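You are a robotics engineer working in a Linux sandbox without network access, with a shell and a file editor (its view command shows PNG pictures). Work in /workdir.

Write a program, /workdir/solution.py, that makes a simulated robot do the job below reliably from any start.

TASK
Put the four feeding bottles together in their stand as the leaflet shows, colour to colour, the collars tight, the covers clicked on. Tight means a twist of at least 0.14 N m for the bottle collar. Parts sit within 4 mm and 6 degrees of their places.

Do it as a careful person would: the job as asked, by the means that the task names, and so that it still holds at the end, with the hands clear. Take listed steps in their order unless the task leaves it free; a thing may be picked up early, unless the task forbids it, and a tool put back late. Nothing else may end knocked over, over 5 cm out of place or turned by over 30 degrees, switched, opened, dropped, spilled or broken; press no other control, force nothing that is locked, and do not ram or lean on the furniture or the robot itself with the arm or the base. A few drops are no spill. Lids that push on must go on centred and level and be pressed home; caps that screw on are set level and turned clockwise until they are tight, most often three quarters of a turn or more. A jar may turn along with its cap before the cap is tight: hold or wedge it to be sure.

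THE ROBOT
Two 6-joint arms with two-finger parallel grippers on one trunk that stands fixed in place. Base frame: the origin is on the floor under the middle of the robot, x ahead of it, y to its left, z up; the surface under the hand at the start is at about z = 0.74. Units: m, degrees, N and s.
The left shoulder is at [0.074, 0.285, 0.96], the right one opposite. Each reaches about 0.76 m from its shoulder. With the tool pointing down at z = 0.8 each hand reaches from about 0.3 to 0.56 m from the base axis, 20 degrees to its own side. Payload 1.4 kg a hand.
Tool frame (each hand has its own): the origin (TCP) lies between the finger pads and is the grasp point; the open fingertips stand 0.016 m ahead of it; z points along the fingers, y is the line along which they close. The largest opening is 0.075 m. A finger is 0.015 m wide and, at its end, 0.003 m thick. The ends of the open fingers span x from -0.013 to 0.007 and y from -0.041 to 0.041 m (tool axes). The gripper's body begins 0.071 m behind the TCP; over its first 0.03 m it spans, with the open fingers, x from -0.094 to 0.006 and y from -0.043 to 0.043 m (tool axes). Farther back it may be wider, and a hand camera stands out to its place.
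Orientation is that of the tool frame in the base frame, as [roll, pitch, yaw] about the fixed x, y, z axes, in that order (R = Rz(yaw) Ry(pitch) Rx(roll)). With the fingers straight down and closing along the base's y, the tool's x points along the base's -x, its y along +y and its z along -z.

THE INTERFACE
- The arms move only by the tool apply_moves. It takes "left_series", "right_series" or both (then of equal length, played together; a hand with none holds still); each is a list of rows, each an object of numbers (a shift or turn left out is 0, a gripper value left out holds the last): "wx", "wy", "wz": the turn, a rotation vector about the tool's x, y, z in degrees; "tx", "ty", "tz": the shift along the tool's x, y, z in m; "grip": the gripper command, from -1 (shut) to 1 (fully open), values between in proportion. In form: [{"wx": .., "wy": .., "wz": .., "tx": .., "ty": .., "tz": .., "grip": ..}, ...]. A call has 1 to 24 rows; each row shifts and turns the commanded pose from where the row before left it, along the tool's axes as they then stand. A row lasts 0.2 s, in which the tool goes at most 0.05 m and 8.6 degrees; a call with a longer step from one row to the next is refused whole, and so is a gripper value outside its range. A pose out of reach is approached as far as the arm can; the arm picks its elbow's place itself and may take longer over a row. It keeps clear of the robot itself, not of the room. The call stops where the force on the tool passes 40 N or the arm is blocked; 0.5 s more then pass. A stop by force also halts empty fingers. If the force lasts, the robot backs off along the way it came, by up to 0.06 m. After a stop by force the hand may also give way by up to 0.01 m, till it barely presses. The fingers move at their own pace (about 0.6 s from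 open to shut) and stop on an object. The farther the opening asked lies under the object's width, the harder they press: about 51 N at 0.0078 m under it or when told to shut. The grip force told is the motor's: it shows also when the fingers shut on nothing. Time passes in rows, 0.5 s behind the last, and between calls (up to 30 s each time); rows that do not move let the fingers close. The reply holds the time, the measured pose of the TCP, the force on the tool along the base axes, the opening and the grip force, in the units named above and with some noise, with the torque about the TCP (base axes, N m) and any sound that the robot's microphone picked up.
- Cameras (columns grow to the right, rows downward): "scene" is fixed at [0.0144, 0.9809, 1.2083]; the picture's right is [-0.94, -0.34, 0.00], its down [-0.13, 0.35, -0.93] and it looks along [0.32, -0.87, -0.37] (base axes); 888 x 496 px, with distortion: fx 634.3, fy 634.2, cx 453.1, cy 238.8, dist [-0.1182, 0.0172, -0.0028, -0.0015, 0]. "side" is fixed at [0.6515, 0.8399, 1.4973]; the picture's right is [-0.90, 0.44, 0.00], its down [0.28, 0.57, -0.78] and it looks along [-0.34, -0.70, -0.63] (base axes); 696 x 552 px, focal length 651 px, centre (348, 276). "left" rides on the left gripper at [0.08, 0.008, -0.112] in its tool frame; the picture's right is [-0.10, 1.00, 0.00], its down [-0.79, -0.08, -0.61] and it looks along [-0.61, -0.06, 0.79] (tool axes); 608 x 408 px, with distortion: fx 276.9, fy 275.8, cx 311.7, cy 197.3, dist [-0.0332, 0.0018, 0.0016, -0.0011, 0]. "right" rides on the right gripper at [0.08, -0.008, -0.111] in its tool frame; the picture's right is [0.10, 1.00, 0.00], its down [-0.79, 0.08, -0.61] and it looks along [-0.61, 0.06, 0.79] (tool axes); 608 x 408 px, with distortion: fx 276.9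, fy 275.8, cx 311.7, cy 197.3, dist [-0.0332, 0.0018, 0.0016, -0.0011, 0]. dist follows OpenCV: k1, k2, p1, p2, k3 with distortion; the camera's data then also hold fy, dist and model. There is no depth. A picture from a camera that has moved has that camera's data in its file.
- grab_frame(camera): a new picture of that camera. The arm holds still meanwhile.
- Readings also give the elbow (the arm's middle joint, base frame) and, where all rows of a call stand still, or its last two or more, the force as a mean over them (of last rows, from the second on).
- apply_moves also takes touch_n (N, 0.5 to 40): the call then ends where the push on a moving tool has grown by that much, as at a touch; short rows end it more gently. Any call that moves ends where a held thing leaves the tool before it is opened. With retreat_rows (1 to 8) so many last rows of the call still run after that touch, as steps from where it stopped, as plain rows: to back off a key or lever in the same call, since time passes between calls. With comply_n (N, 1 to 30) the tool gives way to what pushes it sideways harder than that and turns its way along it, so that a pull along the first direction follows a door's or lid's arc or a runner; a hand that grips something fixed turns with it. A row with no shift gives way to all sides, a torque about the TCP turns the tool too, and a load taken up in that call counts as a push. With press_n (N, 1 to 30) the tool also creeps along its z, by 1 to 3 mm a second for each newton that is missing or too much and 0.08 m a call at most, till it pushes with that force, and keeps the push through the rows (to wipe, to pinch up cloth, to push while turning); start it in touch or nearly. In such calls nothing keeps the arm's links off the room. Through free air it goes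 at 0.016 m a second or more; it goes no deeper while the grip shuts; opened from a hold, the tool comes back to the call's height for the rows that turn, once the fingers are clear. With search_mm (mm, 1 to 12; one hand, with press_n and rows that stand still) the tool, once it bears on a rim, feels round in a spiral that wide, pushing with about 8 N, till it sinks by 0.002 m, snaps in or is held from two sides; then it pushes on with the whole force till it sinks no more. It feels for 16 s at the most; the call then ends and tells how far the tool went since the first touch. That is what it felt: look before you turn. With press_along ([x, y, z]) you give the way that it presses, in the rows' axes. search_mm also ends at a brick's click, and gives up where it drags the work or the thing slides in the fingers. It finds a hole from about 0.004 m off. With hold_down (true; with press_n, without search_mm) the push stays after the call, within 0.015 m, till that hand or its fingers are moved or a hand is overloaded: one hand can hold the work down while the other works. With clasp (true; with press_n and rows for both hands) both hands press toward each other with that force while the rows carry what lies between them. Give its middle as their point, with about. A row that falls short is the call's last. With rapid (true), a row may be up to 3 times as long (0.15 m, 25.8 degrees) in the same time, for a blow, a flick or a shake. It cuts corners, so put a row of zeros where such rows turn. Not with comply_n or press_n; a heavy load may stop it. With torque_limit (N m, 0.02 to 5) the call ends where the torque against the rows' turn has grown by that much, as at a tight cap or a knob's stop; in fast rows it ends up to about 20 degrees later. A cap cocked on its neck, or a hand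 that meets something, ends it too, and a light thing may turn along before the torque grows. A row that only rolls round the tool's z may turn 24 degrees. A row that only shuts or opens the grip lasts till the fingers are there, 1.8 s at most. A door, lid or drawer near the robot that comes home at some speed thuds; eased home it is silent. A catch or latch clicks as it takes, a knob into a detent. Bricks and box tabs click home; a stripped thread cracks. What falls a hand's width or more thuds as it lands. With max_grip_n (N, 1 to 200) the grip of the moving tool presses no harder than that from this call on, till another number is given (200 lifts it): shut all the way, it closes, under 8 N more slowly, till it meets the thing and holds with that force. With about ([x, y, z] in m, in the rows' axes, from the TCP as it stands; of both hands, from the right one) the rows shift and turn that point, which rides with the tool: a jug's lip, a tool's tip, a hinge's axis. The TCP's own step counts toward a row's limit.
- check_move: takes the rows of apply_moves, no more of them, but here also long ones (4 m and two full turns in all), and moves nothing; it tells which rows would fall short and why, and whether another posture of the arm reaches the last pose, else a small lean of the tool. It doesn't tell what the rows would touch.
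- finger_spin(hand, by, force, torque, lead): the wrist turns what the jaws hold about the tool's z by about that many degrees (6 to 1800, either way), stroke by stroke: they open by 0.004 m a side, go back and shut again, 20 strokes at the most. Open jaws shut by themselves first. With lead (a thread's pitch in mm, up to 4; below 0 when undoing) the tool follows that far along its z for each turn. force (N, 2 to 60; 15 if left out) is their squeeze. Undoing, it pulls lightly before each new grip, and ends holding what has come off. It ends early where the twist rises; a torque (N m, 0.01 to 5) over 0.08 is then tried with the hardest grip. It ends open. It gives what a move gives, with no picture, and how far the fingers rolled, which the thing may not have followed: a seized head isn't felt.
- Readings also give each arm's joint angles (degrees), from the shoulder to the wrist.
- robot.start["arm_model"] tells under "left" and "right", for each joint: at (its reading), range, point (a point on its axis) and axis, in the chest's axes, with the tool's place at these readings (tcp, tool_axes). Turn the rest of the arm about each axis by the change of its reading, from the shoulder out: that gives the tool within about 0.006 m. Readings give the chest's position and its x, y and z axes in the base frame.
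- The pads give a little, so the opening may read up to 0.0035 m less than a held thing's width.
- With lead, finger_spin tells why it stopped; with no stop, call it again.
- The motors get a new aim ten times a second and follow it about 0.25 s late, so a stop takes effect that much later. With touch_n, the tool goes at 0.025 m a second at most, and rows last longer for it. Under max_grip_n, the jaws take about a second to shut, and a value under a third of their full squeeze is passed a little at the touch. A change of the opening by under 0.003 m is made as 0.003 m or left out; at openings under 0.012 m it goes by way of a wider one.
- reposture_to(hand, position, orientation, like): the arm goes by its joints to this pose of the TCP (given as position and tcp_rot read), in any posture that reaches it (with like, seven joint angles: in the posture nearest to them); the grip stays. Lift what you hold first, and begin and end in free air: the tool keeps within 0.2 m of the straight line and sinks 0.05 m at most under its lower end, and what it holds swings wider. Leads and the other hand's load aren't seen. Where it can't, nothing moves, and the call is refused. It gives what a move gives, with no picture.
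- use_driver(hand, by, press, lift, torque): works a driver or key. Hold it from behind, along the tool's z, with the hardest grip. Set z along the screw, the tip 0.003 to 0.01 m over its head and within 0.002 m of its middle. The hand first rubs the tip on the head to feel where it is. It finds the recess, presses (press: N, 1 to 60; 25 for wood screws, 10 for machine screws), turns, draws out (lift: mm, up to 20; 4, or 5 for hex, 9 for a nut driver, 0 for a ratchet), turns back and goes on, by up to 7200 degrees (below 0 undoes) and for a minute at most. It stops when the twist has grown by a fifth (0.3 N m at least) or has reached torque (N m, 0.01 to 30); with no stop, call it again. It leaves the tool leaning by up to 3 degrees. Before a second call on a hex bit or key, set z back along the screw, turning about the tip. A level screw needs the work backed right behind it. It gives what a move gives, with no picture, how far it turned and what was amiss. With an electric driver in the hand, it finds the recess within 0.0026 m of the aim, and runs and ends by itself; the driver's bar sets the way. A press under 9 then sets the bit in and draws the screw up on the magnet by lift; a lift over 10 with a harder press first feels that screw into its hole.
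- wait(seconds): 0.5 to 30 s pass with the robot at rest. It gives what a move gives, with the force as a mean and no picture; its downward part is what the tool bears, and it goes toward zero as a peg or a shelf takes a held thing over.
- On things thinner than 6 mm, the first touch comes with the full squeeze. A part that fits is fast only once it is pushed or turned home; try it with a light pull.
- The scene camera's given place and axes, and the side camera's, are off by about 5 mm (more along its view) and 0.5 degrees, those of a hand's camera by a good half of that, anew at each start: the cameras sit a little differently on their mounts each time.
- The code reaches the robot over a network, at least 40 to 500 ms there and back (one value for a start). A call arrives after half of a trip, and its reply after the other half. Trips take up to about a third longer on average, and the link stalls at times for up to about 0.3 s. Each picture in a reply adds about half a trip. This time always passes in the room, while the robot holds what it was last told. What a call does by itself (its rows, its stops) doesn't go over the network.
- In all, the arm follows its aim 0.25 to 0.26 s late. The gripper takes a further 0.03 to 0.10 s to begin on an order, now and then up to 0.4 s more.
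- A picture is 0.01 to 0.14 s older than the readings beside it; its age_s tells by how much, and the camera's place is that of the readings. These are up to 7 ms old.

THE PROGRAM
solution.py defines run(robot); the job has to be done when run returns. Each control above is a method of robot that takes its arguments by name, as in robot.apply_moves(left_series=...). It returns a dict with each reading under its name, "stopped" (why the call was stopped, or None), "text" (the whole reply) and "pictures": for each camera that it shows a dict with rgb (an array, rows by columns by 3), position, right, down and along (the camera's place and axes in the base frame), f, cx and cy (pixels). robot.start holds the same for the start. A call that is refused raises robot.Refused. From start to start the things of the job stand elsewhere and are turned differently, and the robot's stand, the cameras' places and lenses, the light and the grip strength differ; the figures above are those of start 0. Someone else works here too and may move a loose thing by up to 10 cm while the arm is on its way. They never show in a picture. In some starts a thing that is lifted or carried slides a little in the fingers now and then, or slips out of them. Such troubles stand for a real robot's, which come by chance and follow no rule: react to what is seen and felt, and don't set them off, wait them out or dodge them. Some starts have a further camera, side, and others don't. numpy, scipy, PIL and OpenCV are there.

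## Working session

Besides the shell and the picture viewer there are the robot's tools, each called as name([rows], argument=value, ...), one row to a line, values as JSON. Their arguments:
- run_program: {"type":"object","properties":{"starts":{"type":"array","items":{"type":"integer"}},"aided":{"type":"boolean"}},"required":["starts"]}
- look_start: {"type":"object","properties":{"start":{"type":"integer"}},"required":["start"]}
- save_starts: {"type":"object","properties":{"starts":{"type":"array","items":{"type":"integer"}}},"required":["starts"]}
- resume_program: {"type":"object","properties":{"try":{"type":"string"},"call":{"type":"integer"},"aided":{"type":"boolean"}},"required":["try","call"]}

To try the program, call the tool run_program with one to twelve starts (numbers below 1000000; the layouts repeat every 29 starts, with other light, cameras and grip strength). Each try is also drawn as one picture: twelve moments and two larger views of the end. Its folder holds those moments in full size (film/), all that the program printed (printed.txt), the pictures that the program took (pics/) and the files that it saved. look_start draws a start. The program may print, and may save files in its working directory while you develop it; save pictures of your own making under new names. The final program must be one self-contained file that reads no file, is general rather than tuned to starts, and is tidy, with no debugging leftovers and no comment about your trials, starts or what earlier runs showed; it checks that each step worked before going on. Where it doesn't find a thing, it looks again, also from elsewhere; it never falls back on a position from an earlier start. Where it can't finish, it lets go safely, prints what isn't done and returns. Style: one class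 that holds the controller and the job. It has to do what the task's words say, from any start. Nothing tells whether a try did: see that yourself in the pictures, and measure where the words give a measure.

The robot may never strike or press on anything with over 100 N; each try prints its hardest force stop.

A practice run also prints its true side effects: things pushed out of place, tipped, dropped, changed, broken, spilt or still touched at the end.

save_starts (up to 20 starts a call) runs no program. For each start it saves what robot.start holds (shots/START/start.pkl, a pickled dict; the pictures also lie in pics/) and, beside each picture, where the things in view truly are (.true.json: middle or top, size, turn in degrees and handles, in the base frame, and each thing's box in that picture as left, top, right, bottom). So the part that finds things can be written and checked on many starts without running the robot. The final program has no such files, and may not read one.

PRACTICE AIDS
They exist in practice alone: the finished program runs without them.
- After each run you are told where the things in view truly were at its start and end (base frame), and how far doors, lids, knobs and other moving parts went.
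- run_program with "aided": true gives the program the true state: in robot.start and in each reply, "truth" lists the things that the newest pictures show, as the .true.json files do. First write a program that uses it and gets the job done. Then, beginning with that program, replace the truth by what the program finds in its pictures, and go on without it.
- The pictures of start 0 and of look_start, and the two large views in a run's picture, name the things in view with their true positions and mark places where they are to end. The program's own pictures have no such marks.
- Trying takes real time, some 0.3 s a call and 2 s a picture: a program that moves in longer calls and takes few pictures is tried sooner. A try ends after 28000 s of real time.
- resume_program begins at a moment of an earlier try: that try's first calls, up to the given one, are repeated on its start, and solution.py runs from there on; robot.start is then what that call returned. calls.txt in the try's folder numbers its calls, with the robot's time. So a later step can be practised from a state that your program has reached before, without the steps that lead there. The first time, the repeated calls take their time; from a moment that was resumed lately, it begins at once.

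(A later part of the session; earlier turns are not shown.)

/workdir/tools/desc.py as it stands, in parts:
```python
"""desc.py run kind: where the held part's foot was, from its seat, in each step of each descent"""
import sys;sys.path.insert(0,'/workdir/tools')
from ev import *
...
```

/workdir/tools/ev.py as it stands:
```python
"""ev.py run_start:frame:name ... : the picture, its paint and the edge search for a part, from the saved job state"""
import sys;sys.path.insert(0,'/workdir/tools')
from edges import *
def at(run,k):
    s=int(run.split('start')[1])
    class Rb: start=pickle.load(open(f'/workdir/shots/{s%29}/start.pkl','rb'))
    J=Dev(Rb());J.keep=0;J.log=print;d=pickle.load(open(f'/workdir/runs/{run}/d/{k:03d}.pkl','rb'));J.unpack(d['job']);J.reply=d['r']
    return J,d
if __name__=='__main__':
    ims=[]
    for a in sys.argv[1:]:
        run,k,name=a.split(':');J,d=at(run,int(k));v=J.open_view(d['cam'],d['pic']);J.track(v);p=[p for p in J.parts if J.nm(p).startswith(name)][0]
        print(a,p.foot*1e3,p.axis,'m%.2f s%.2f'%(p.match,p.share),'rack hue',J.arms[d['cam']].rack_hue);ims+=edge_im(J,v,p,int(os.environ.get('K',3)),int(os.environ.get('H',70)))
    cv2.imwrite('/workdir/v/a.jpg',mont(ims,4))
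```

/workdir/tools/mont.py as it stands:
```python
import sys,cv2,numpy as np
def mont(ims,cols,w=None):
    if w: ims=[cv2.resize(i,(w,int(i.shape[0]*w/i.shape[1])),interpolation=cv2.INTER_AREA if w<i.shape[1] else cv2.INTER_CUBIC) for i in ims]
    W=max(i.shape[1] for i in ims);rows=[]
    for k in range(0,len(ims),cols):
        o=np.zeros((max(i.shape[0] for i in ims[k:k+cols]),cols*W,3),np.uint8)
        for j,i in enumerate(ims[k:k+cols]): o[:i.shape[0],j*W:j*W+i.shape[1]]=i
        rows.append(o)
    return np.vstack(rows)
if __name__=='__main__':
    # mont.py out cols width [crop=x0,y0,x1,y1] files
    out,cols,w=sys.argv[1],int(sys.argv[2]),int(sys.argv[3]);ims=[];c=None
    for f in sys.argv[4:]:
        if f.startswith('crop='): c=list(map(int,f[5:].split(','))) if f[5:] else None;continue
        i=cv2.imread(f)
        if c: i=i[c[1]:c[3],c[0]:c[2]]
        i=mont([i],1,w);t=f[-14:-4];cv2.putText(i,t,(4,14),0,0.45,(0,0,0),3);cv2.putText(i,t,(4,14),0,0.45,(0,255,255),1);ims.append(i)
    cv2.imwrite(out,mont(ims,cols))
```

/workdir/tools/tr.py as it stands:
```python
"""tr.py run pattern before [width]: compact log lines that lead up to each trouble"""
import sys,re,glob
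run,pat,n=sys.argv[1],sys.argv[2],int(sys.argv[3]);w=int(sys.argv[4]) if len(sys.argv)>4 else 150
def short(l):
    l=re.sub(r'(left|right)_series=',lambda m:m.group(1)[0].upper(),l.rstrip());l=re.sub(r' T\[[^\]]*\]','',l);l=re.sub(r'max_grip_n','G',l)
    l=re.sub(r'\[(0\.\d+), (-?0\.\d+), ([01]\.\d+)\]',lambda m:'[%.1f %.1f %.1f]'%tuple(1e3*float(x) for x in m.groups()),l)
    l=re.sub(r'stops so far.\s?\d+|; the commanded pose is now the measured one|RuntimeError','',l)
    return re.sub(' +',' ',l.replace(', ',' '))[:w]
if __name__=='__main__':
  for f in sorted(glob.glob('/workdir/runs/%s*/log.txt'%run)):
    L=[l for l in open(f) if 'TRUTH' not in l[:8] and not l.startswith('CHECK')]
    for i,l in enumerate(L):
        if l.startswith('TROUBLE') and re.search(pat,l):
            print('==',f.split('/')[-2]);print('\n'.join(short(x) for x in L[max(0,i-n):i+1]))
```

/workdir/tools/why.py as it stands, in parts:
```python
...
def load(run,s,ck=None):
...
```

```bash
cd /workdir; python3 tools/desc.py 028 cover | sed -E 's/ +/ /g; s/start//; s/=> VERIFY/V/' | cut -c1-190
```

```text
30 178 cover2y tilt18 m0.76 28.6(1) 30.9(1) 31.5(1) 29.6(1) 17.3(1) 11.0(1) 4.6(1) 0.2(1) 0.1(2) -0.3(1) -0.7(1) 1.8(1) V [ 0.32 -0.52 0.61] [ 0.3 1.07 99.99] m0.59 s0.82
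30 186 cover0p tilt28 m0.91 30.7(0) 17.5(1) 12.8(1) 7.9(1) 1.9(0) -0.2(3) -0.2(4) -1.5(2) -2.1(2) 2.1(1) V [-0.22 0.2 0.63] [ -0.2 0.53 100. ] m0.83 s0.81
30 194 cover3g tilt38 HOLD 33.8(4) 19.9(3) 18.4(6) 15.7(5) 15.8(7) 14.6(8) 5.3(1) 2.2(8) 2.1(9) 1.6(9) -0.1(7) 2.3(7) V [-1.28 -0.31 -0.84] [ 1.64 -0.27 99.99] m0.60 s0
30 202 cover1b tilt19 m0.93 17.4(1) 13.2(0) 7.7(1) 0.9(1) -1.0(2) -1.0(2) -1.4(2) -1.6(1) 3.2(1) V [ 0.93 -0.39 0.08] [-0.43 2.14 99.98] m0.81 s0.7
35 227 cover0p tilt38 m0.74 30.2(0) 19.3(1) 14.4(0) 9.6(1) 4.3(0) 0.5(2) -1.3(2) -2.1(2) -2.8(2) 1.2(1) V [-0.36 -0.41 -0.59] [ 1.56 0.84 99.98] m0.71 s0.
35 253 cover1b tilt39 m0.61 28.1(2) 30.3(1) 17.6(0) 13.2(1) 8.7(0) 4.0(2) 0.6(2) 1.2(5) -0.8(2) 0.0(4) -0.5(3) -1.8(3) 2.2(3) V [ 1.08 -0.52 -0.25] [ 3.47 8.12 99.61] m0.56 s0.
35 282 cover2y tilt39 m0.91 33.7(1) 35.3(2) 27.1(2) 30.8(1) 28.1(1) 28.9(1) 35.8(2) 14.7(1) 11.2(1) 9.4(4) 8.7(3) 7.8(3) 12.2(1) => TROUBLE ('it does not go down on its place') ['bring', 
35 291 cover3g tilt51 m0.97 25.5(2) 30.4(1) 18.5(1) 14.6(1) 7.6(1) 2.9(0) 1.6(2) 0.9(2) -1.3(1) -0.4(2) -0.1(2) 7.5(3) V [ 0.15 0.43 -0.77] [ 0. -0.17 100. ] m0.65 s0.80
37 223 cover1b tilt42 m0.76 31.0(1) 31.1(1) 31.1(1) 19.3(1) 14.4(1) 9.1(1) 6.4(1) 4.0(2) 1.9(2) 1.7(4) 1.2(5) 0.7(5) 2.1(3) V [-0.53 -0.76 -0.3 ] [ 0.46 -1.17 99.99] m0.58 s0
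37 231 cover3g tilt33 m0.77 28.2(1) 30.7(1) 16.5(1) 11.8(2) 7.2(1) 2.3(0) -0.2(2) -0.1(3) -1.7(2) -1.6(3) 0.7(2) V [ 0.87 -0.21 0.6 ] [ 0.12 1.61 99.99] m0.53 s0.8
37 251 cover0p tilt50 m0.92 27.7(2) 28.4(2) 28.8(1) 30.1(0) 17.9(1) 12.0(1) 6.3(0) 1.7(2) 2.9(6) 2.7(4) 1.6(3) 2.3(1) V [-0.22 -1.3 0.75] [-0.55 1.13 99.99] m0.91 s0.80
40 281 cover0p tilt48 m0.96 28.1(1) 27.0(2) 30.5(2) 30.0(1) 30.4(1) 16.8(1) 10.5(1) 4.4(0) 2.4(3) 2.4(4) 1.8(4) 0.3(3) 2.2(2) V [ 0.12 -0.28 0.99] [ 0.05 1. 99.99] m0.82 s0.81
40 289 cover2y tilt19 m0.70 18.4(1) 14.3(1) 10.9(1) 6.5(1) 1.6(1) 0.6(2) 0.1(1) -0.5(1) 2.5(1) V [ 0.58 -0.18 0.27] [ -0.1 0.88 100. ] m0.67 s0.8
40 297 cover1b tilt25 m0.89 30.4(1) 18.8(1) 12.4(1) 6.0(1) 0.9(2) -1.4(1) -1.2(2) -2.2(1) -2.9(2) -1.1(1) V [ 1.16 -0.42 0.09] [ 0.32 2.37 99.97] m0.78 s0.7
40 305 cover3g tilt15 m0.80 18.4(1) 13.8(1) 9.0(1) 4.0(0) 0.6(1) 0.3(1) -0.0(1) -0.4(1) 2.3(1) V [ 1.99 -0.09 0.3 ] [-0.1 3.48 99.94] m0.66 s0.78
41 175 cover0p tilt29 m0.87 30.6(1) 33.0(1) 29.2(1) 17.7(0) 11.6(2) 8.4(2) 3.8(1) 0.2(2) -0.4(5) -1.1(4) -1.1(4) -0.3(3) V [-0.5 0.38 0.75] [ 1.05 -0.44 99.99] m0.94 s0.82
41 183 cover1b tilt37 m0.84 31.3(1) 30.0(1) 16.7(2) 12.9(1) 9.4(1) 4.8(1) 0.9(1) 0.4(3) -1.0(2) -1.5(2) 2.6(2) V [-0.64 0.18 -1.59] [ 1.08 0.13 99.99] m0.73 s0.7
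41 213 cover2y tilt49 m0.96 26.6(1) 29.6(0) 18.9(1) 15.9(1) 10.0(1) 4.8(2) 1.7(1) 1.5(4) 0.5(4) -0.1(3) 4.2(2) V [0.22 0.07 0.06] [-0.49 1.06 99.99] m0.77 s0.80
41 228 cover3g tilt31 m0.71 27.8(0) 28.3(0) 30.3(1) 16.8(1) 13.3(1) 8.0(1) 3.1(1) -0.4(2) -0.7(2) -1.5(2) -2.5(2) 1.4(2) V [-1.19 0.15 -0.88] [ 1.22 -0.61 99.99] m0.65 s0.
50 219 cover0p tilt32 m0.90 30.2(1) 16.6(1) 10.8(1) 5.8(1) 1.4(1) -0.2(4) -0.2(6) -1.1(5) 1.0(2) V [-0.58 -1.07 0.12] [ 0.96 1.66 99.98] m0.95 s0.8
50 227 cover3g tilt24 m0.76 30.8(1) 19.7(1) 14.4(0) 11.7(1) 7.3(0) 2.8(1) -0.8(2) -1.2(2) -2.0(2) -2.0(2) 0.9(1) V [1.16 0.59 0.6 ] [-0.76 1.72 99.98] m0.64 s0.77
50 235 cover2y tilt34 m0.81 28.0(1) 28.5(1) 30.8(0) 18.5(1) 11.8(1) 8.3(1) 5.4(1) 2.2(1) -1.8(1) -1.3(3) -1.8(2) -2.4(2) -0.2(1) V [ 0.24 -0.08 0.3 ] [ 0.22 1.46 99.99] m0.79 s0.8
50 243 cover1b tilt45 m0.84 31.5(2) 26.6(0) 31.6(0) 28.7(0) 16.8(1) 12.4(1) 9.2(0) 3.5(1) 0.5(3) 0.4(6) -0.7(3) -1.4(4) 2.9(1) V [ 0.26 -0.4 -0.18] [-1.11 1.61 99.98] m0.62 s0.8
51 194 cover3g tilt38 HOLD 31.0(5) 17.9(3) 18.1(7) 16.6(5) 15.5(4) 16.8(4) => TROUBLE ('it does not go down on its place') ['bring', 
51 203 cover3g tilt19 m0.66 16.6(1) 11.1(1) 5.5(1) 0.6(1) -0.1(2) -0.4(2) -0.6(2) 1.6(1) V [ 1.87 -0.39 0.54] [-0.05 3.07 99.95] m0.59 s0.7
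51 211 cover2y tilt18 m0.67 31.4(2) 29.6(1) 18.9(0) 14.1(1) 11.3(1) 8.5(1) 7.0(2) 2.3(0) 1.8(3) 1.3(5) 0.5(6) 4.4(1) V [ 1.67 -0.41 0.62] [-1.01 1.8 99.98] m0.65 s0.79
51 219 cover1b tilt29 m0.74 31.5(0) 27.4(2) 33.1(1) 27.3(1) 30.2(0) 16.6(1) 10.6(0) 4.8(1) 0.6(1) -0.4(2) -1.6(1) -2.1(1) 1.7(1) V [0.15 0.06 0.46] [ 0.49 1.55 99.99] m0.73 s0.81
51 228 cover0p tilt24 m0.95 28.2(1) 29.7(1) 17.8(1) 13.4(1) 8.4(1) 3.3(0) 0.3(2) 0.3(3) -0.4(3) -0.7(3) 2.3(1) V [-0.09 -0.32 0.86] [ 0.1 0.51 100. ] m0.91 s0.82
53 219 cover3g tilt18 m0.65 17.4(1) 12.5(2) 7.8(1) 1.1(1) -0.0(3) -0.7(2) -0.9(2) 1.3(0) V [ 1.04 0.01 -0.3 ] [ 0.74 3.26 99.94] m0.75 s0.7
53 227 cover1b tilt20 m0.69 17.1(0) 10.2(1) 5.0(1) -0.8(1) -1.5(2) -2.6(2) -3.1(2) -1.0(2) V [-0.13 0.52 0.36] [ 0.34 -6.82 99.77] m0.63 s0.8
53 237 cover2y tilt28 m0.93 29.0(1) 32.6(1) 27.1(0) 34.9(1) 29.9(1) 19.9(1) 12.4(1) 5.0(0) 0.2(1) 0.7(5) 0.1(3) -0.8(3) 1.6(1) V [ 0.8 -0.82 0.39] [ 0.73 1.34 99.99] m0.95 s0.81
53 245 cover0p tilt15 m0.97 29.2(1) 18.5(1) 13.0(0) 8.2(1) 2.9(1) 0.9(2) 0.9(1) 0.4(1) -0.3(1) 5.2(1) V [-0.08 -0.3 0.91] [ 0.88 -0.02 100. ] m0.95 s0.8
55 193 cover0p tilt23 m0.87 29.7(1) 18.9(1) 15.8(1) 10.8(1) 5.8(1) 1.1(1) 0.3(5) -0.4(4) -0.8(3) 4.5(1) V [ 0.04 -0.05 0.5 ] [ 0.49 -0.11 100. ] m0.92 s0.
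55 201 cover3g tilt24 m0.90 30.6(1) 17.7(1) 11.4(1) 4.6(1) 0.3(1) -0.2(3) -1.1(2) -1.2(2) 3.4(1) V [ 0.08 -0.13 0.35] [ 1.98 1.31 99.97] m0.78 s0.8
55 209 cover1b tilt18 m0.60 29.2(1) 17.7(1) 12.8(0) 9.2(1) 4.0(1) -0.7(0) -1.9(3) -2.3(3) -2.9(2) -0.9(1) V [-0.17 0.5 -0.31] [ 2.15 0.56 99.98] m0.54 s0.79
55 223 cover1b tilt29 m0.66 28.7(1) 29.2(1) 23.2(4) 23.2(4) 23.0(2) 21.9(0) 23.3(0) => TROUBLE ('it does not go down on its place') ['bring', 
55 245 cover1b tilt51 m0.66 30.1(1) 15.0(1) 7.3(2) 0.1(1) -6.5(1) -7.7(1) V [-1.07 -0.32 -1.88] [ 2.22 2.04 99.95] m0.73 s0.
```

```bash
cd /workdir; for s in 35 37 41 31 40 51 30 55 50 53; do grep -E -B1 "^ HOLD.*SLID" runs/028_start$s/log.txt | grep -v '^--' | paste - - | sed -E 's/ +/ /g; s/ look ([0-9]+) #[0-9]+ (l|r).*HOLD/ \1 \2/' | awk -v s=$s '{ if ($NF>=7) print s,$0}' ; done | cut -c1-150
```

```text
35  161 l collar0p [ 9.09 -0.01 20.35] [-98.91 -2.28 -14.55] m0.88 s0.66 g47.0 SLID [-2.68 -0.26 11.42] 42
35  173 l collar0p [13.47 0.47 16.88] [-68.71 -0.56 -72.65] m0.72 s0.79 g46.2 SLID [-0.64 0.1 -0.84] 16
35  264 r cover2y [ 9.23 0.41 26.95] [-63. 0.4 -77.65] m0.88 s0.68 g46.8 SLID [-5.89 0.49 3.46] 9
35  272 r cover2y [16.06 0.58 29.92] [-66.31 0.09 -74.85] m0.91 s0.70 g46.8 SLID [2.6 0.24 7.27] 7
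37  108 r teat1y [17.93 -0.85 12.44] [-99.9 3.59 -2.59] m0.84 s0.50 g22.3 SLID [-1.01 -0.31 3.35] 53
41  55 l vent0p [85.55 1.13 36.87] [-95.53 -1.78 -29.52] m0.91 s0.64 g32.4 SLID [-1.11 -0.31 2.66] 13
31  92 r teat0y [17.54 -0.48 13.99] [-99.47 2.62 -9.94] m0.58 s0.77 g21.8 SLID [-1.18 -0.09 2.79] 44
31  104 l teat0y [15.89 0.61 -5.96] [-64.7 -0.6 76.25] m0.61 s0.63 g20.0 SLID [ 3.61 0.79 -4.4 ] 51
31  106 l teat0y [21.38 -0.15 10.03] [-99.96 -0.72 2.89] m0.82 s0.75 g20.0 SLID [-0.11 -0.86 5.8 ] 48
31  193 l teat0y [14.16 0.08 1.81] [-96.84 -3.61 24.66] m0.55 s0.60 g21.3 SLID [-3.79 -0.17 -1.96] 17
31  195 l teat0y [22.93 0.09 5.63] [-99.99 -1.55 -0.19] m0.83 s0.76 g21.3 SLID [8.09 0.32 0.77] 16
40  26 r vent1p [-32.04 0.28 90.81] [ 37.25 -0.08 -92.8 ] m0.85 s0.62 g31.9 SLID [-0.45 0.21 -1.86] 23
40  71 r vent1p [-31.69 1.2 97.18] [ 32.49 -1.15 -94.57] m0.89 s0.66 g31.9 SLID [-3.21 -0.07 3.27] 39
40  119 l vent1p [-34.03 -1.43 97.91] [ 33.23 2.33 -94.29] m0.90 s0.63 g31.7 SLID [-4.46 0.1 5.45] 41
40  200 r collar0p [ 9.12 -0.05 15.88] [-71.07 1.75 -70.33] m0.78 s0.78 g46.4 SLID [-0.27 0.12 0.2 ] 10
40  248 r collar3g [ 8.71 0.81 17.73] [-94.53 1.62 -32.57] m0.61 s0.72 g46.8 SLID [-0.71 0.64 4.79] 20
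40  260 r collar3g [ 8.92 0.09 17.28] [-50.32 -0.56 -86.41] m0.95 s0.78 g46.8 SLID [-1.03 -0.02 0.17] 15
51  51 l vent2p [-60.79 -1.01 79.6 ] [ 65.38 0.77 -75.66] m0.87 s0.56 g31.9 SLID [-3.68 -0.29 3.95] 14
51  62 l vent1p [-32.9 2.31 92.84] [ 34.79 -1.64 -93.74] m0.80 s0.61 g32.3 SLID [-3.32 0.67 0.44] 49
51  64 l vent1p [-91.23 1.69 47.16] [ 95.88 -2.82 -28.28] m0.81 s0.63 g32.3 SLID [-3.21 -1.69 12.58] 54
51  90 l vent0p [-84.47 -0.63 61.43] [ 88.54 0.03 -46.48] m0.69 s0.76 g31.9 SLID [-6.53 -0.55 10.12] 8
51  92 l vent0p [-88.33 -1.43 36. ] [ 97.11 1.19 -23.83] m0.84 s0.70 g31.9 SLID [ 3.11 0.39 -3.9 ] 12
51  93 l vent0p [-82.75 -2.71 78.11] [ 78.75 0.89 -61.62] m0.56 s0.59 g31.5 SLID [-10.95 -1.55 8.09] 24
51  194 r cover3g [11.89 0.3 25.82] [-61.38 -0.2 -78.95] m0.77 s0.55 g47.9 SLID [-1.34 0.09 1.58] 20
51  195 r cover3g [11.17 0.18 25.36] [-50.84 0.2 -86.11] m0.91 s0.67 g47.9 SLID [ 1.39 -0.03 -1.9 ] 7
51  209 r cover2y [ 6.49 0.29 30.97] [-26.66 -0.97 -96.37] m0.50 s0.66 g46.7 SLID [-3.57 0.1 -0.29] 10
30  62 l vent0p [-22.67 -0.7 88.86] [ 34.55 2.43 -93.81] m0.82 s0.52 g24.6 SLID [ 5.27 1.25 -0.05] 50
30  63 l vent0p [-74.89 -0.2 40.15] [ 94.4 1.49 -32.96] m0.86 s0.79 g24.6 SLID [-4.34 -0.26 -0.03] 51
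30  69 l vent0p [-71.75 0.52 77.04] [ 73.47 0.07 -67.84] m1.00 s0.69 g32.2 SLID [-7.23 0.59 8.03] 13
30  74 l vent0p [-96.85 -2.48 33.36] [ 99.19 3.37 -12.22] m0.68 s0.78 g32.2 SLID [-0.54 -0.23 10.17] 32
30  194 r cover3g [13.78 2.24 28.41] [-61.68 -2.36 -78.68] m0.62 s0.57 g48.2 SLID [-2.64 0.76 3.9 ] 24
55  177 r cover2y [21.09 -0.87 20.86] [-78.21 1.05 -62.3 ] m0.49 s0.69 g46.5 SLID [ 1.19 -0.66 -0.75] 26
55  178 r cover2y [ 8.65 -0.6 28.88] [-29.65 -0.51 -95.5 ] m0.97 s0.62 g46.5 SLID [-2.73 -0.04 1.39] 34
55  226 r cover1b [14.79 0.08 29.72] [-34.61 -2.45 -93.79] m0.68 s0.63 g46.7 SLID [ 5.95 -0.28 4.39] 9
55  235 l cover1b [20.42 -0.5 8.95] [-86.76 0.76 -49.73] m0.78 s0.65 g48.6 SLID [ 0.38 -0.35 -8.35] 15
55  269 r cover2y [ 9.01 -0.13 27.41] [-14.49 -2.32 -98.92] m0.48 s0.61 g46.2 SLID [ 1.94 0.13 -2.04] 17
55  270 r cover2y [ 3.76 -0.05 27.54] [ 2.83 -3.2 -99.91] m0.65 s0.59 g46.2 SLID [-1.79 -0.09 -0.06] 10
55  271 r cover2y [ 7.73 -0.09 27.85] [ -8.8 -3.23 -99.56] m0.60 s0.61 g46.2 SLID [ 1.65 -0.05 0.38] 7
55  290 r cover2y [16.51 -0.23 21.58] [-74.01 -0.08 -67.25] m0.38 s0.67 g46.5 SLID [ 0.17 -0.24 -0.24] 23
55  292 r cover2y [ 5.91 -0.4 28.92] [-30.89 -1.22 -95.1 ] m0.94 s0.62 g46.5 SLID [-1.98 -0.4 1.77] 30
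55  300 r cover2y [15.59 -0.26 21.95] [-73.41 0.22 -67.9 ] m0.48 s0.66 g46.4 SLID [ 1.3 0.46 -0.48] 23
55  301 r cover2y [ 5.75 -0.41 28.63] [-32.89 -0.81 -94.43] m0.95 s0.62 g46.4 SLID [-1.74 -0.35 1.38] 28
50  117 r teat3y [16.85 -0.27 12.16] [-99.26 3.56 -11.63] m0.59 s0.74 g22.1 SLID [-0.76 0.27 2.09] 43
50  195 l collar1b [ 9.41 -0.36 20.67] [-97.02 -2.72 -24.07] m0.79 s0.74 g46.9 SLID [-2.49 -0.75 9.7 ] 33
53  63 l vent0p [-72.31 0.54 78.17] [ 74.51 -1.24 -66.68] m0.78 s0.64 g32.0 SLID [-4.37 -0.28 5.13] 18
53  64 l vent0p [-77.63 -0.19 54.18] [ 86.68 0.57 -49.86] m0.83 s0.73 g32.0 SLID [ 5.64 0.89 -8.85] 12
53  65 l vent0p [-72.05 -0.49 76.27] [ 75.23 0.28 -65.88] m0.80 s0.62 g32.0 SLID [-4.73 -0.56 7.68] 11
53  66 l vent0p [-77.71 -0.14 53.54] [ 86.97 0.6 -49.35] m0.89 s0.72 g32.0 SLID [ 4.9 0.64 -7.86] 12
53  86 r teat2y [20.55 0.46 24.03] [-74.45 -1.89 -66.73] m0.55 s0.99 g25.9 SLID [ 7.92 -0.02 6.58] 22
53  87 r teat2y [28.39 -0.9 2.36] [-99.94 2.51 2.26] m0.67 s0.87 g25.9 SLID [ 4.01 -0.69 -11.32] 43
53  115 r teat1y [16.42 0. 12.83] [-98.89 4.22 -14.23] m0.61 s0.73 g21.7 SLID [0.51 0.64 1.89] 42
53  197 r collar3g [ 9.7 0.71 16.28] [-96.2 2.13 -27.22] m0.56 s0.70 g46.7 SLID [0.01 0.94 4.9 ] 30
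```

```bash
cd /workdir; cat > tools/raw.py <<'E'
"""raw.py cols run_start:frame ... : the fingers' region, plain and with the overlay; env C=x0,y0,x1,y1"""
import sys,os,pickle;sys.path.insert(0,'/workdir/tools')
from mont import *
c=list(map(int,os.environ.get('C','235,170,385,300').split(',')));k=float(os.environ.get('K',1.7));ims=[]
for a in sys.argv[2:]:
    run,n=a.split(':');run=run if '_' in run else os.environ.get('R','028')+'_start'+run
    d=pickle.load(open(f'/workdir/runs/{run}/d/{int(n):03d}.pkl','rb'));i=np.asarray(d['pic']['rgb'])[c[1]:c[3],c[0]:c[2],::-1].astype(np.uint8)
    i=cv2.resize(i,None,fx=k,fy=k,interpolation=cv2.INTER_CUBIC);cv2.putText(i,a,(4,14),0,0.45,(0,0,0),3);cv2.putText(i,a,(4,14),0,0.45,(0,255,255),1);ims.append(i)
    if not os.environ.get('NO'):
        o=cv2.imread(f'/workdir/runs/{run}/d/{int(n):03d}.jpg');o=np.pad(o,((0,200),(0,0),(0,0)))[2*c[1]:2*c[3],2*c[0]:2*c[2]];ims.append(cv2.resize(o,i.shape[1::-1],interpolation=cv2.INTER_AREA))
cv2.imwrite('/workdir/v/a.jpg',mont(ims,int(sys.argv[1])),[1,88])
E
C=225,110,395,270 K=1.5 python3 tools/raw.py 6 35:160 35:161 35:162 40:247 40:248 40:249 50:194 50:195 50:196 53:196 53:197 53:198
```

```text
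(no output)
```

View /workdir/v/a.jpg

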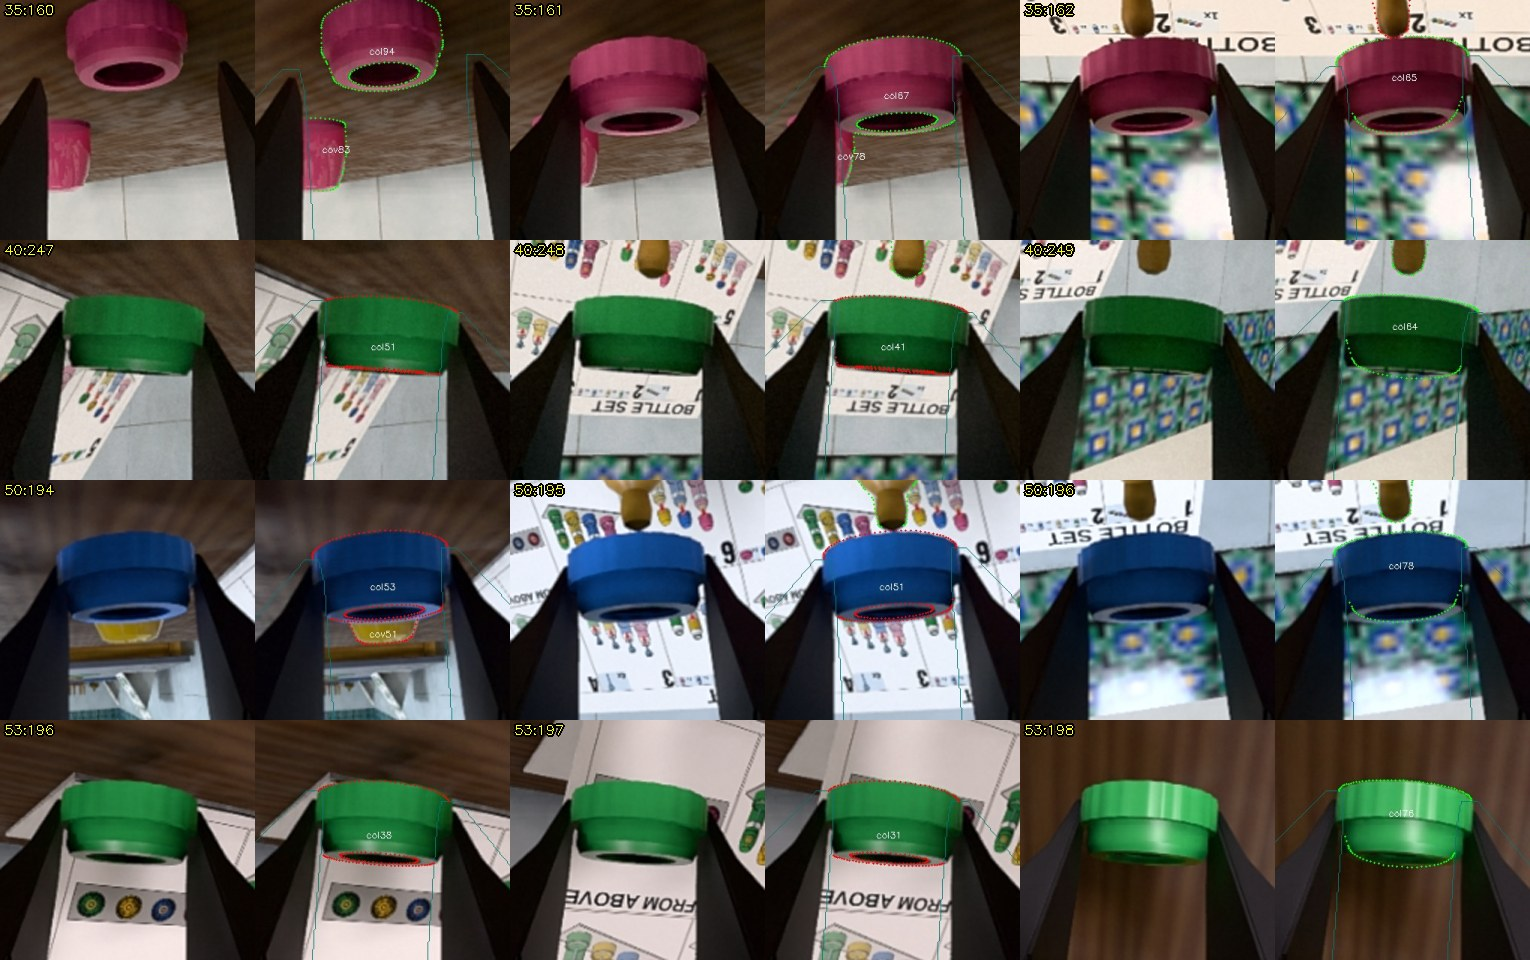

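```bash
cd /workdir; C=225,110,395,270 K=1.5 python3 tools/raw.py 6 31:92 37:108 50:117 55:176 55:177 55:178 55:268 55:269 55:270 51:193 51:194 30:194; python3 tools/tr.py 028_start55 "cover2y" 4 150 | grep -E "HOLD|==" | head -24; grep -E "^ PLAN.*cover2y" runs/028_start55/log.txt | cut -c1-150
```

```text
== 028_start55
 HOLD cover2y [11.56 0. 26.88] [-42.44 0. -90.55] m0.28 s0.64 g46.4
== 028_start55
 HOLD cover2y [12.84 0. 27.21] [-42.91 0. -90.32] m0.30 s0.64 g46.5
== 028_start55
 HOLD cover2y [ 9.91 0. 26.88] [-41.91 0. -90.79] m0.14 s0.62 g46.5
== 028_start55
 HOLD cover2y [11.12 0. 27.99] [-42.11 0. -90.7 ] m0.25 s0.64 g46.2
== 028_start55
 HOLD cover2y [10.04 0. 25.59] [-42.51 0. -90.51] m0.31 s0.61 g46.4
== 028_start55
 HOLD cover2y [13.9 0. 26.42] [-43.2 0. -90.19] m0.34 s0.64 g46.2
== 028_start55
 HOLD cover2y [12.29 0. 25.56] [-42.59 0. -90.48] m0.29 s0.63 g46.7
== 028_start55
 HOLD cover2y [16.51 -0.23 21.58] [-74.01 -0.08 -67.25] m0.38 s0.67 g46.5 SLID [ 0.17 -0.24 -0.24] 23
== 028_start55
 HOLD cover2y [ 8.79 0. 25.88] [-41.98 0. -90.76] m0.25 s0.62 g46.4
 PLAN 2.5 cover2y right h20 z [ 0.42  0.   -0.91] lean 25 None cpu 0.8
 PLAN 2.5 cover2y right h20 z [ 0.42 -0.07 -0.91] lean 25 None cpu 1.0
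 PLAN 2.5 cover2y right h20 z [ 0.42 -0.07 -0.91] lean 25 None cpu 1.0
 PLAN 2.5 cover2y right h20 z [ 0.42 -0.07 -0.91] lean 25 None cpu 0.8
 PLAN 2.5 cover2y right h20 z [ 0.42 -0.07 -0.91] lean 25 None cpu 0.8
 PLAN 2.5 cover2y right h20 z [ 0.42 -0.07 -0.91] lean 25 None cpu 0.9
 PLAN 2.5 cover2y right h20 z [ 0.42 -0.07 -0.91] lean 25 None cpu 1.0
 PLAN 2.5 cover2y right h20 z [ 0.42 -0.07 -0.91] lean 25 None cpu 0.8
 PLAN 2.5 cover2y right h20 z [ 0.42 -0.07 -0.91] lean 25 None cpu 0.8
```

View /workdir/v/a.jpg

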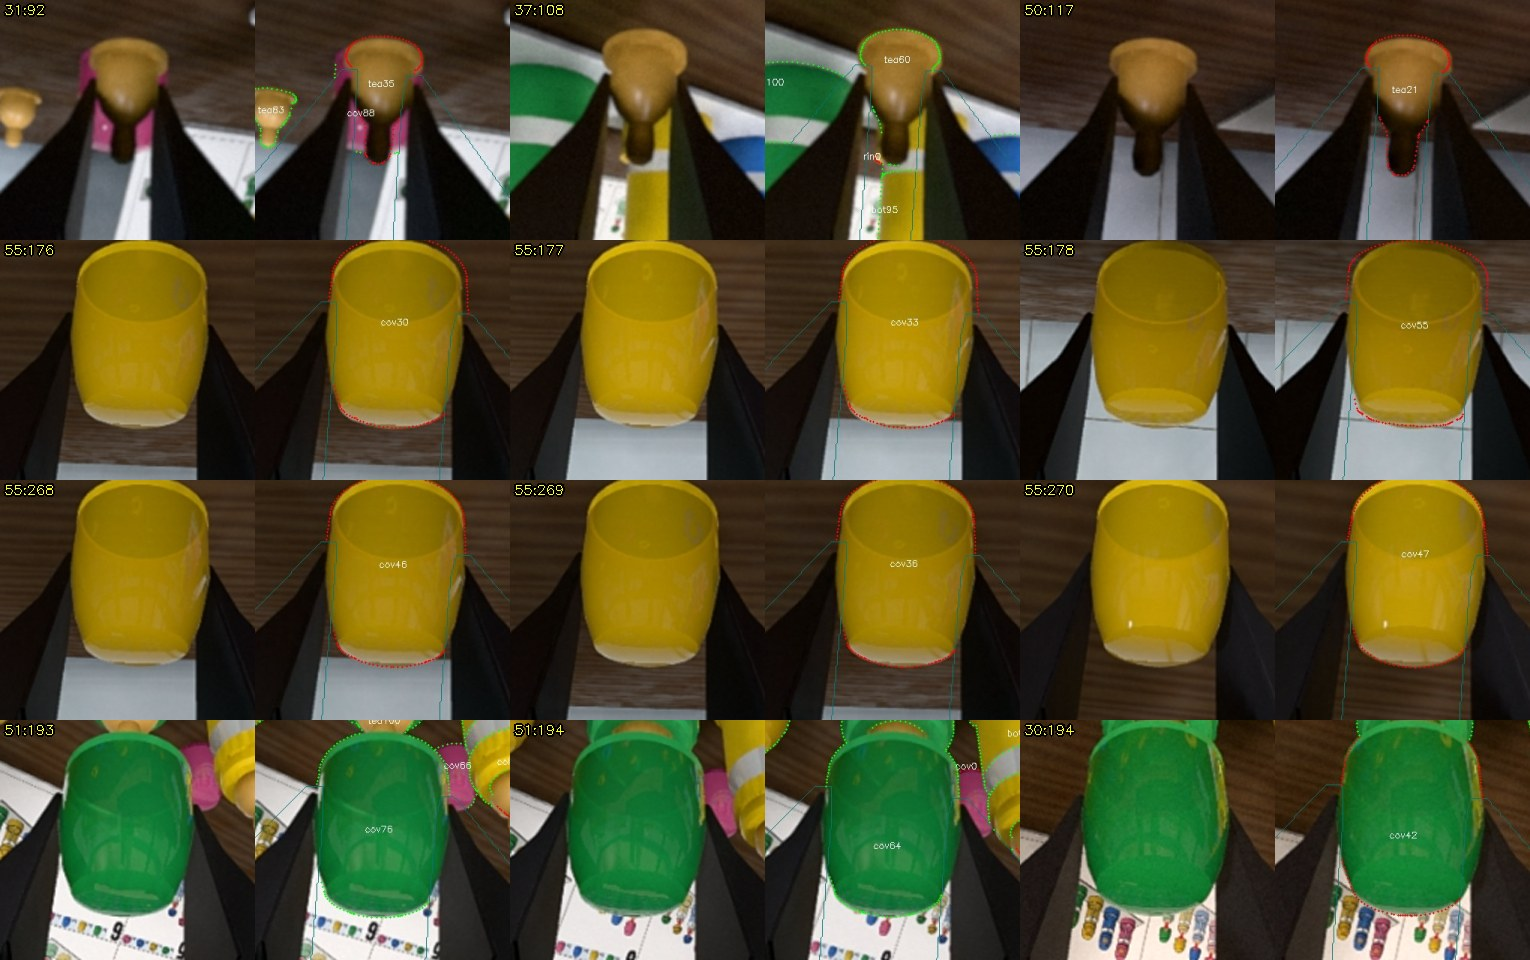

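```bash
cd /workdir; for s in 35 37 41 31 40 51 30 55 50 53; do grep -E -B1 "^ HOLD.*SLID" runs/028_start$s/log.txt | grep -v '^--' | paste - - | sed -E 's/ +/ /g; s/ look ([0-9]+) #[0-9]+ (l|r).*HOLD/ \1 \2/; s/\[[^]]*\] \[/[/' | awk -v s=$s '{ if ($NF<7) print s,$0}' ; done | cut -c1-150
```

```text
35  56 r vent2p [-94.59 0.95 -32.44] m0.94 s0.65 g32.2 SLID [-2.24 0.54 1.63] 1
35  62 l vent3p [-94.77 -0.16 -31.91] m0.98 s0.65 g32.2 SLID [-1.91 0.24 1.73] 1
35  69 r vent1p [-87.69 0.57 -48.06] m0.95 s0.71 g31.9 SLID [-4.27 0.57 1.22] 1
35  110 r teat3y [-76.2 -1.25 -64.74] m0.63 s0.77 g21.6 SLID [-2.19 0.05 2.02] 2
35  203 l collar1b [-62.27 -0.06 -78.25] m0.65 s0.80 g46.8 SLID [-1.29 -0.16 3.38] 2
35  242 r cover1b [-81.64 0.72 -57.74] m0.78 s0.72 g46.2 SLID [ 3.04 -0.04 0.96] 1
35  251 l cover1b [-58.22 0.14 -81.3 ] m0.86 s0.69 g46.8 SLID [-1. 0.24 2.29] 1
35  274 r cover2y [-73.74 -0.57 -67.54] m0.63 s0.75 g46.8 SLID [2.95 0.17 2.56] 6
37  36 l collar1b [-79.74 0.48 -60.35] m0.65 s0.86 g46.8 SLID [-5.92 -1.69 1.34] 3
37  66 l vent2p [-98.63 -1.22 -16.47] m0.95 s0.64 g32.0 SLID [-1.9 -1.27 1.81] 1
37  72 l vent3p [-96.95 2.28 -24.4 ] m0.98 s0.66 g32.0 SLID [ 3.08 -1.15 1.02] 2
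37  90 l vent1p [-99.58 -1.44 9.04] m0.99 s0.62 g32.0 SLID [-3.95 -0.97 0.22] 1
37  116 r teat1y [-99.95 0.47 3.1 ] m0.70 s0.66 g22.7 SLID [ 1.64 -0.53 -2.01] 3
37  166 r collar0p [-79.3 -0.05 -60.92] m0.66 s0.80 g47.2 SLID [-0.82 0.21 2.46] 2
41  74 l vent3p [-94.74 -3.29 -31.83] m0.95 s0.65 g31.9 SLID [-1.73 -0.19 1.86] 2
41  80 r vent1p [-94.75 0.3 -31.99] m0.95 s0.65 g32.4 SLID [-2.51 -0.22 2.46] 2
41  211 r cover2y [-72.77 -0.1 -68.59] m0.62 s0.68 g46.7 SLID [-1.23 0. 2.38] 1
41  212 r cover2y [-73.08 0.05 -68.25] m0.81 s0.67 g46.7 SLID [2.94 0.06 0.87] 0
41  220 r cover3g [-60.49 -1.05 -79.63] m0.93 s0.58 g46.2 SLID [ 3.95 -0.02 3.77] 1
31  74 r vent1p [-97.35 1.3 -22.83] m0.93 s0.65 g32.0 SLID [-3.56 -0.03 -0.11] 2
31  192 l teat0y [-99.9 -2.08 -3.96] m0.74 s0.71 g21.3 SLID [ 1.74 -0.29 -2.17] 3
31  253 r teat2y [-11.83 -2.03 -99.28] m0.50 s0.79 g26.3 SLID [ 1.12 1.16 -2.06] 2
40  40 l vent3p [-85.91 1.24 51.17] m0.89 s0.68 g31.9 SLID [-3.06 0.91 -0.81] 1
40  89 r vent1p [ 89.75 -0.19 -44.1 ] m0.65 s0.74 g32.3 SLID [-1.03 0.46 -0.03] 5
40  90 r vent1p [ 85.31 -0.11 -52.18] m0.79 s0.53 g16.8 SLID [-8.9 -0.4 9.01] 5
40  105 r vent0p [-98.88 0.57 -14.93] m0.98 s0.60 g31.9 SLID [-0.89 0.16 2.72] 1
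40  170 l teat0y [-24.66 -0.99 -96.91] m0.95 s0.68 g20.8 SLID [1.64 0.93 2.41] 1
40  295 r cover1b [-43.59 -0.79 -90. ] m0.79 s0.67 g46.8 SLID [-1.09 -0.02 2.91] 1
51  83 l vent2p [-85.31 -0.88 -52.17] m0.99 s0.72 g31.9 SLID [-0.17 -0.16 2.68] 1
51  108 l vent3p [-91.48 -3.53 -40.24] m0.81 s0.69 g32.3 SLID [ 1.29 -0.25 2.84] 2
51  218 r cover1b [-46.28 0.07 -88.64] m0.73 s0.67 g46.4 SLID [ 2.2 -0.13 2.2 ] 2
30  72 l vent0p [ 76.47 -0.17 -64.43] m0.57 s0.62 g32.2 SLID [-1.89 -0.15 -2.2 ] 2
30  163 r collar3g [-17.54 0.12 -98.45] m0.94 s0.72 g47.0 SLID [ 1.68 1.06 -1.68] 0
30  184 r cover0p [-49.59 -1.12 -86.83] m0.66 s0.66 g46.5 SLID [-0.74 0.88 2.64] 1
55  74 l vent1p [-91.45 -0.17 -40.46] m0.94 s0.65 g31.9 SLID [-2.92 -0.98 1.37] 1
55  92 l teat0y [-13.14 1.38 -99.12] m0.92 s0.68 g22.0 SLID [ 3.4 -0.45 -3.08] 3
55  239 l cover1b [-80.22 0.85 -59.7 ] m0.82 s0.67 g48.1 SLID [2.25 0.08 0.01] 6
55  272 r cover2y [-16.64 -2.98 -98.56] m0.52 s0.63 g46.2 SLID [-0.2 -0.05 0.42] 5
50  69 l vent1p [-85.13 0.54 -52.46] m0.99 s0.73 g32.3 SLID [ 0.4 -0.22 3.18] 1
50  81 l vent2p [-94.55 1.73 -32.52] m0.97 s0.68 g32.3 SLID [ 1.06 -0.04 2.46] 2
50  94 r vent0p [-99.58 0. -9.12] m0.88 s0.61 g31.9 SLID [ 3.22 -0.06 1.73] 1
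50  132 r teat3y [-99.06 -0.03 -13.66] m0.73 s0.68 g21.6 SLID [-0.78 0.37 -3.3 ] 2
50  225 r cover3g [-39.39 -0.29 -91.92] m0.78 s0.67 g47.2 SLID [-2.4 0.54 4.95] 2
53  50 l vent3p [-81.72 -0.67 -57.64] m0.90 s0.72 g32.3 SLID [-0.96 0.15 2.46] 0
53  62 l vent0p [ 91.43 -1.04 -40.5 ] m0.87 s0.78 g32.0 SLID [-2.71 -0.29 5.19] 2
53  90 r teat2y [-99.43 3.37 10.11] m0.80 s0.85 g26.0 SLID [-1.39 0.02 2.17] 4
53  94 l teat2y [-26.78 0.08 -96.35] m0.92 s0.69 g21.5 SLID [ 2.69 0.47 -0.14] 1
53  102 r teat3y [-31.01 0.4 -95.07] m0.78 s0.65 g22.0 SLID [ 0.81 0.14 -2.37] 3
53  109 l teat3y [-52.38 0.96 -85.18] m0.74 s0.65 g20.0 SLID [-2.16 0.62 3.8 ] 1
53  147 l teat0y [-68.56 1.64 -72.78] m0.51 s0.75 g21.6 SLID [2.36 0.52 0.83] 4
```

```bash
cd /workdir; C=170,40,450,290 K=0.9 python3 tools/raw.py 6 40:25 40:26 40:27 40:70 40:71 40:72 51:61 51:62 51:63 51:64 51:65 51:66 30:61 30:62 30:63 53:63 53:64 53:65; grep -E "^ PLAN.*vent" runs/028_start{40,51,30,53}/log.txt | cut -c10-170
```

```text
start40/log.txt: PLAN 4.8 vent1p right h90 z [ 0.6   0.14 -0.79] lean 45 (array([ 0.49, -0.45,  0.74]), array([0.  , 0.99, 0.14])) cpu 1.3
start40/log.txt: PLAN 4.6 vent2p right h90 z [ 0.46  0.3  -0.84] lean 50 (array([ 0.49, -0.48,  0.74]), array([0.  , 0.99, 0.14])) cpu 1.3
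start40/log.txt: PLAN 7.2 vent3p left h90 z [ 0.47 -0.41 -0.78] lean 120 (array([0.64, 0.24, 0.74]), array([0.  , 0.99, 0.14])) cpu 2.7
start40/log.txt: PLAN 4.8 vent1p right h90 z [ 0.34  0.19 -0.92] lean 60 None cpu 0.8
start40/log.txt: PLAN 5.5 vent1p right h90 z [-0.06  0.39 -0.92] lean 60 None cpu 1.1
start40/log.txt: PLAN 4.5 vent1p left h90 z [ 0.45 -0.   -0.89] lean 55 None cpu 0.8
start40/log.txt: PLAN 3.8 vent2p right h90 z [ 0.16 -0.25 -0.95] lean 67 None cpu 1.1
start40/log.txt: PLAN 5.1 vent0p right h90 z [ 0.24 -0.44 -0.87] lean 80 None cpu 1.3
start40/log.txt: PLAN 4.2 vent3p left h90 z [ 0.34 -0.04 -0.94] lean 80 None cpu 0.6
start40/log.txt: PLAN 4.6 vent1p left h90 z [ 0.37  0.04 -0.93] lean 60 None cpu 0.8
start40/log.txt: PLAN 3.6 vent1p right h90 z [-0.14 -0.14 -0.98] lean 70 None cpu 1.5
start51/log.txt: PLAN 4.6 vent2p left h90 z [ 0.07  0.44 -0.89] lean 55 None cpu 0.6
start51/log.txt: PLAN 5.5 vent1p left h90 z [-0.01 -0.27 -0.96] lean 70 None cpu 1.2
start51/log.txt: PLAN 4.6 vent1p left h90 z [ 0.22  0.16 -0.96] lean 85 None cpu 1.5
start51/log.txt: PLAN 4.0 vent2p left h90 z [ 0.06 -0.41 -0.91] lean 57 None cpu 0.8
start51/log.txt: PLAN 5.1 vent0p left h90 z [ 0.29 -0.01 -0.96] lean 70 None cpu 1.2
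start51/log.txt: PLAN 4.6 vent0p left h90 z [ 0.16 -0.15 -0.98] lean 90 None cpu 0.6
start51/log.txt: PLAN 27.2 vent3p left h90 z [-0.29 -0.17 -0.94] lean 62 None cpu 1.0
start51/log.txt: PLAN 27.2 vent3p left h90 z [-0.29 -0.17 -0.94] lean 62 None cpu 1.0
start51/log.txt: PLAN 27.9 vent3p left h90 z [-0.22 -0.23 -0.95] lean 67 None cpu 1.0
start51/log.txt: PLAN 27.9 vent3p left h90 z [-0.22 -0.23 -0.95] lean 67 None cpu 1.1
start30/log.txt: PLAN 3.8 vent2p left h90 z [-0.25  0.02 -0.97] lean 70 None cpu 0.8
start30/log.txt: PLAN 4.9 vent3p right h90 z [-0.34 -0.1  -0.94] lean 75 None cpu 1.0
start30/log.txt: PLAN 9.8 vent0p left h80 z [ 0.06 -0.64 -0.76] lean 70 (array([0.34, 0.36, 0.74]), array([-0.  , -0.99,  0.14])) cpu 2.3
start30/log.txt: PLAN 4.8 vent0p left h90 z [ 0.37 -0.16 -0.91] lean 60 None cpu 0.8
start30/log.txt: PLAN 3.8 vent0p left h90 z [ 0.17 -0.19 -0.97] lean 70 None cpu 0.8
start30/log.txt: PLAN 10.5 vent1p right h80 z [ 0.19  0.77 -0.6 ] lean 100 (array([ 0.42, -0.44,  0.74]), array([0.7 , 0.7 , 0.14])) cpu 2.4
start30/log.txt: PLAN 9.5 vent1p left h80 z [ 0.28 -0.23 -0.93] lean 90 (array([0.35, 0.28, 0.74]), array([0.99, 0.  , 0.14])) cpu 2.4
start30/log.txt: PLAN 4.1 vent1p left h90 z [-0.04 -0.   -1.  ] lean 80 None cpu 0.8
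start53/log.txt: PLAN 3.7 vent3p left h90 z [-0.01 -0.46 -0.89] lean 55 None cpu 1.0
start53/log.txt: PLAN 3.8 vent1p right h90 z [ 0.28 -0.09 -0.96] lean 70 None cpu 1.4
start53/log.txt: PLAN 5.7 vent0p left h90 z [-0.15 -0.4  -0.9 ] lean 65 None cpu 0.9
start53/log.txt: PLAN 6.8 vent2p left h90 z [ 0.25 -0.14 -0.96] lean 95 (array([0.35, 0.47, 0.74]), array([0.99, 0.  , 0.14])) cpu 1.3
start53/log.txt: PLAN 4.0 vent2p left h90 z [-0.13  0.17 -0.98] lean 75 None cpu 0.7
```

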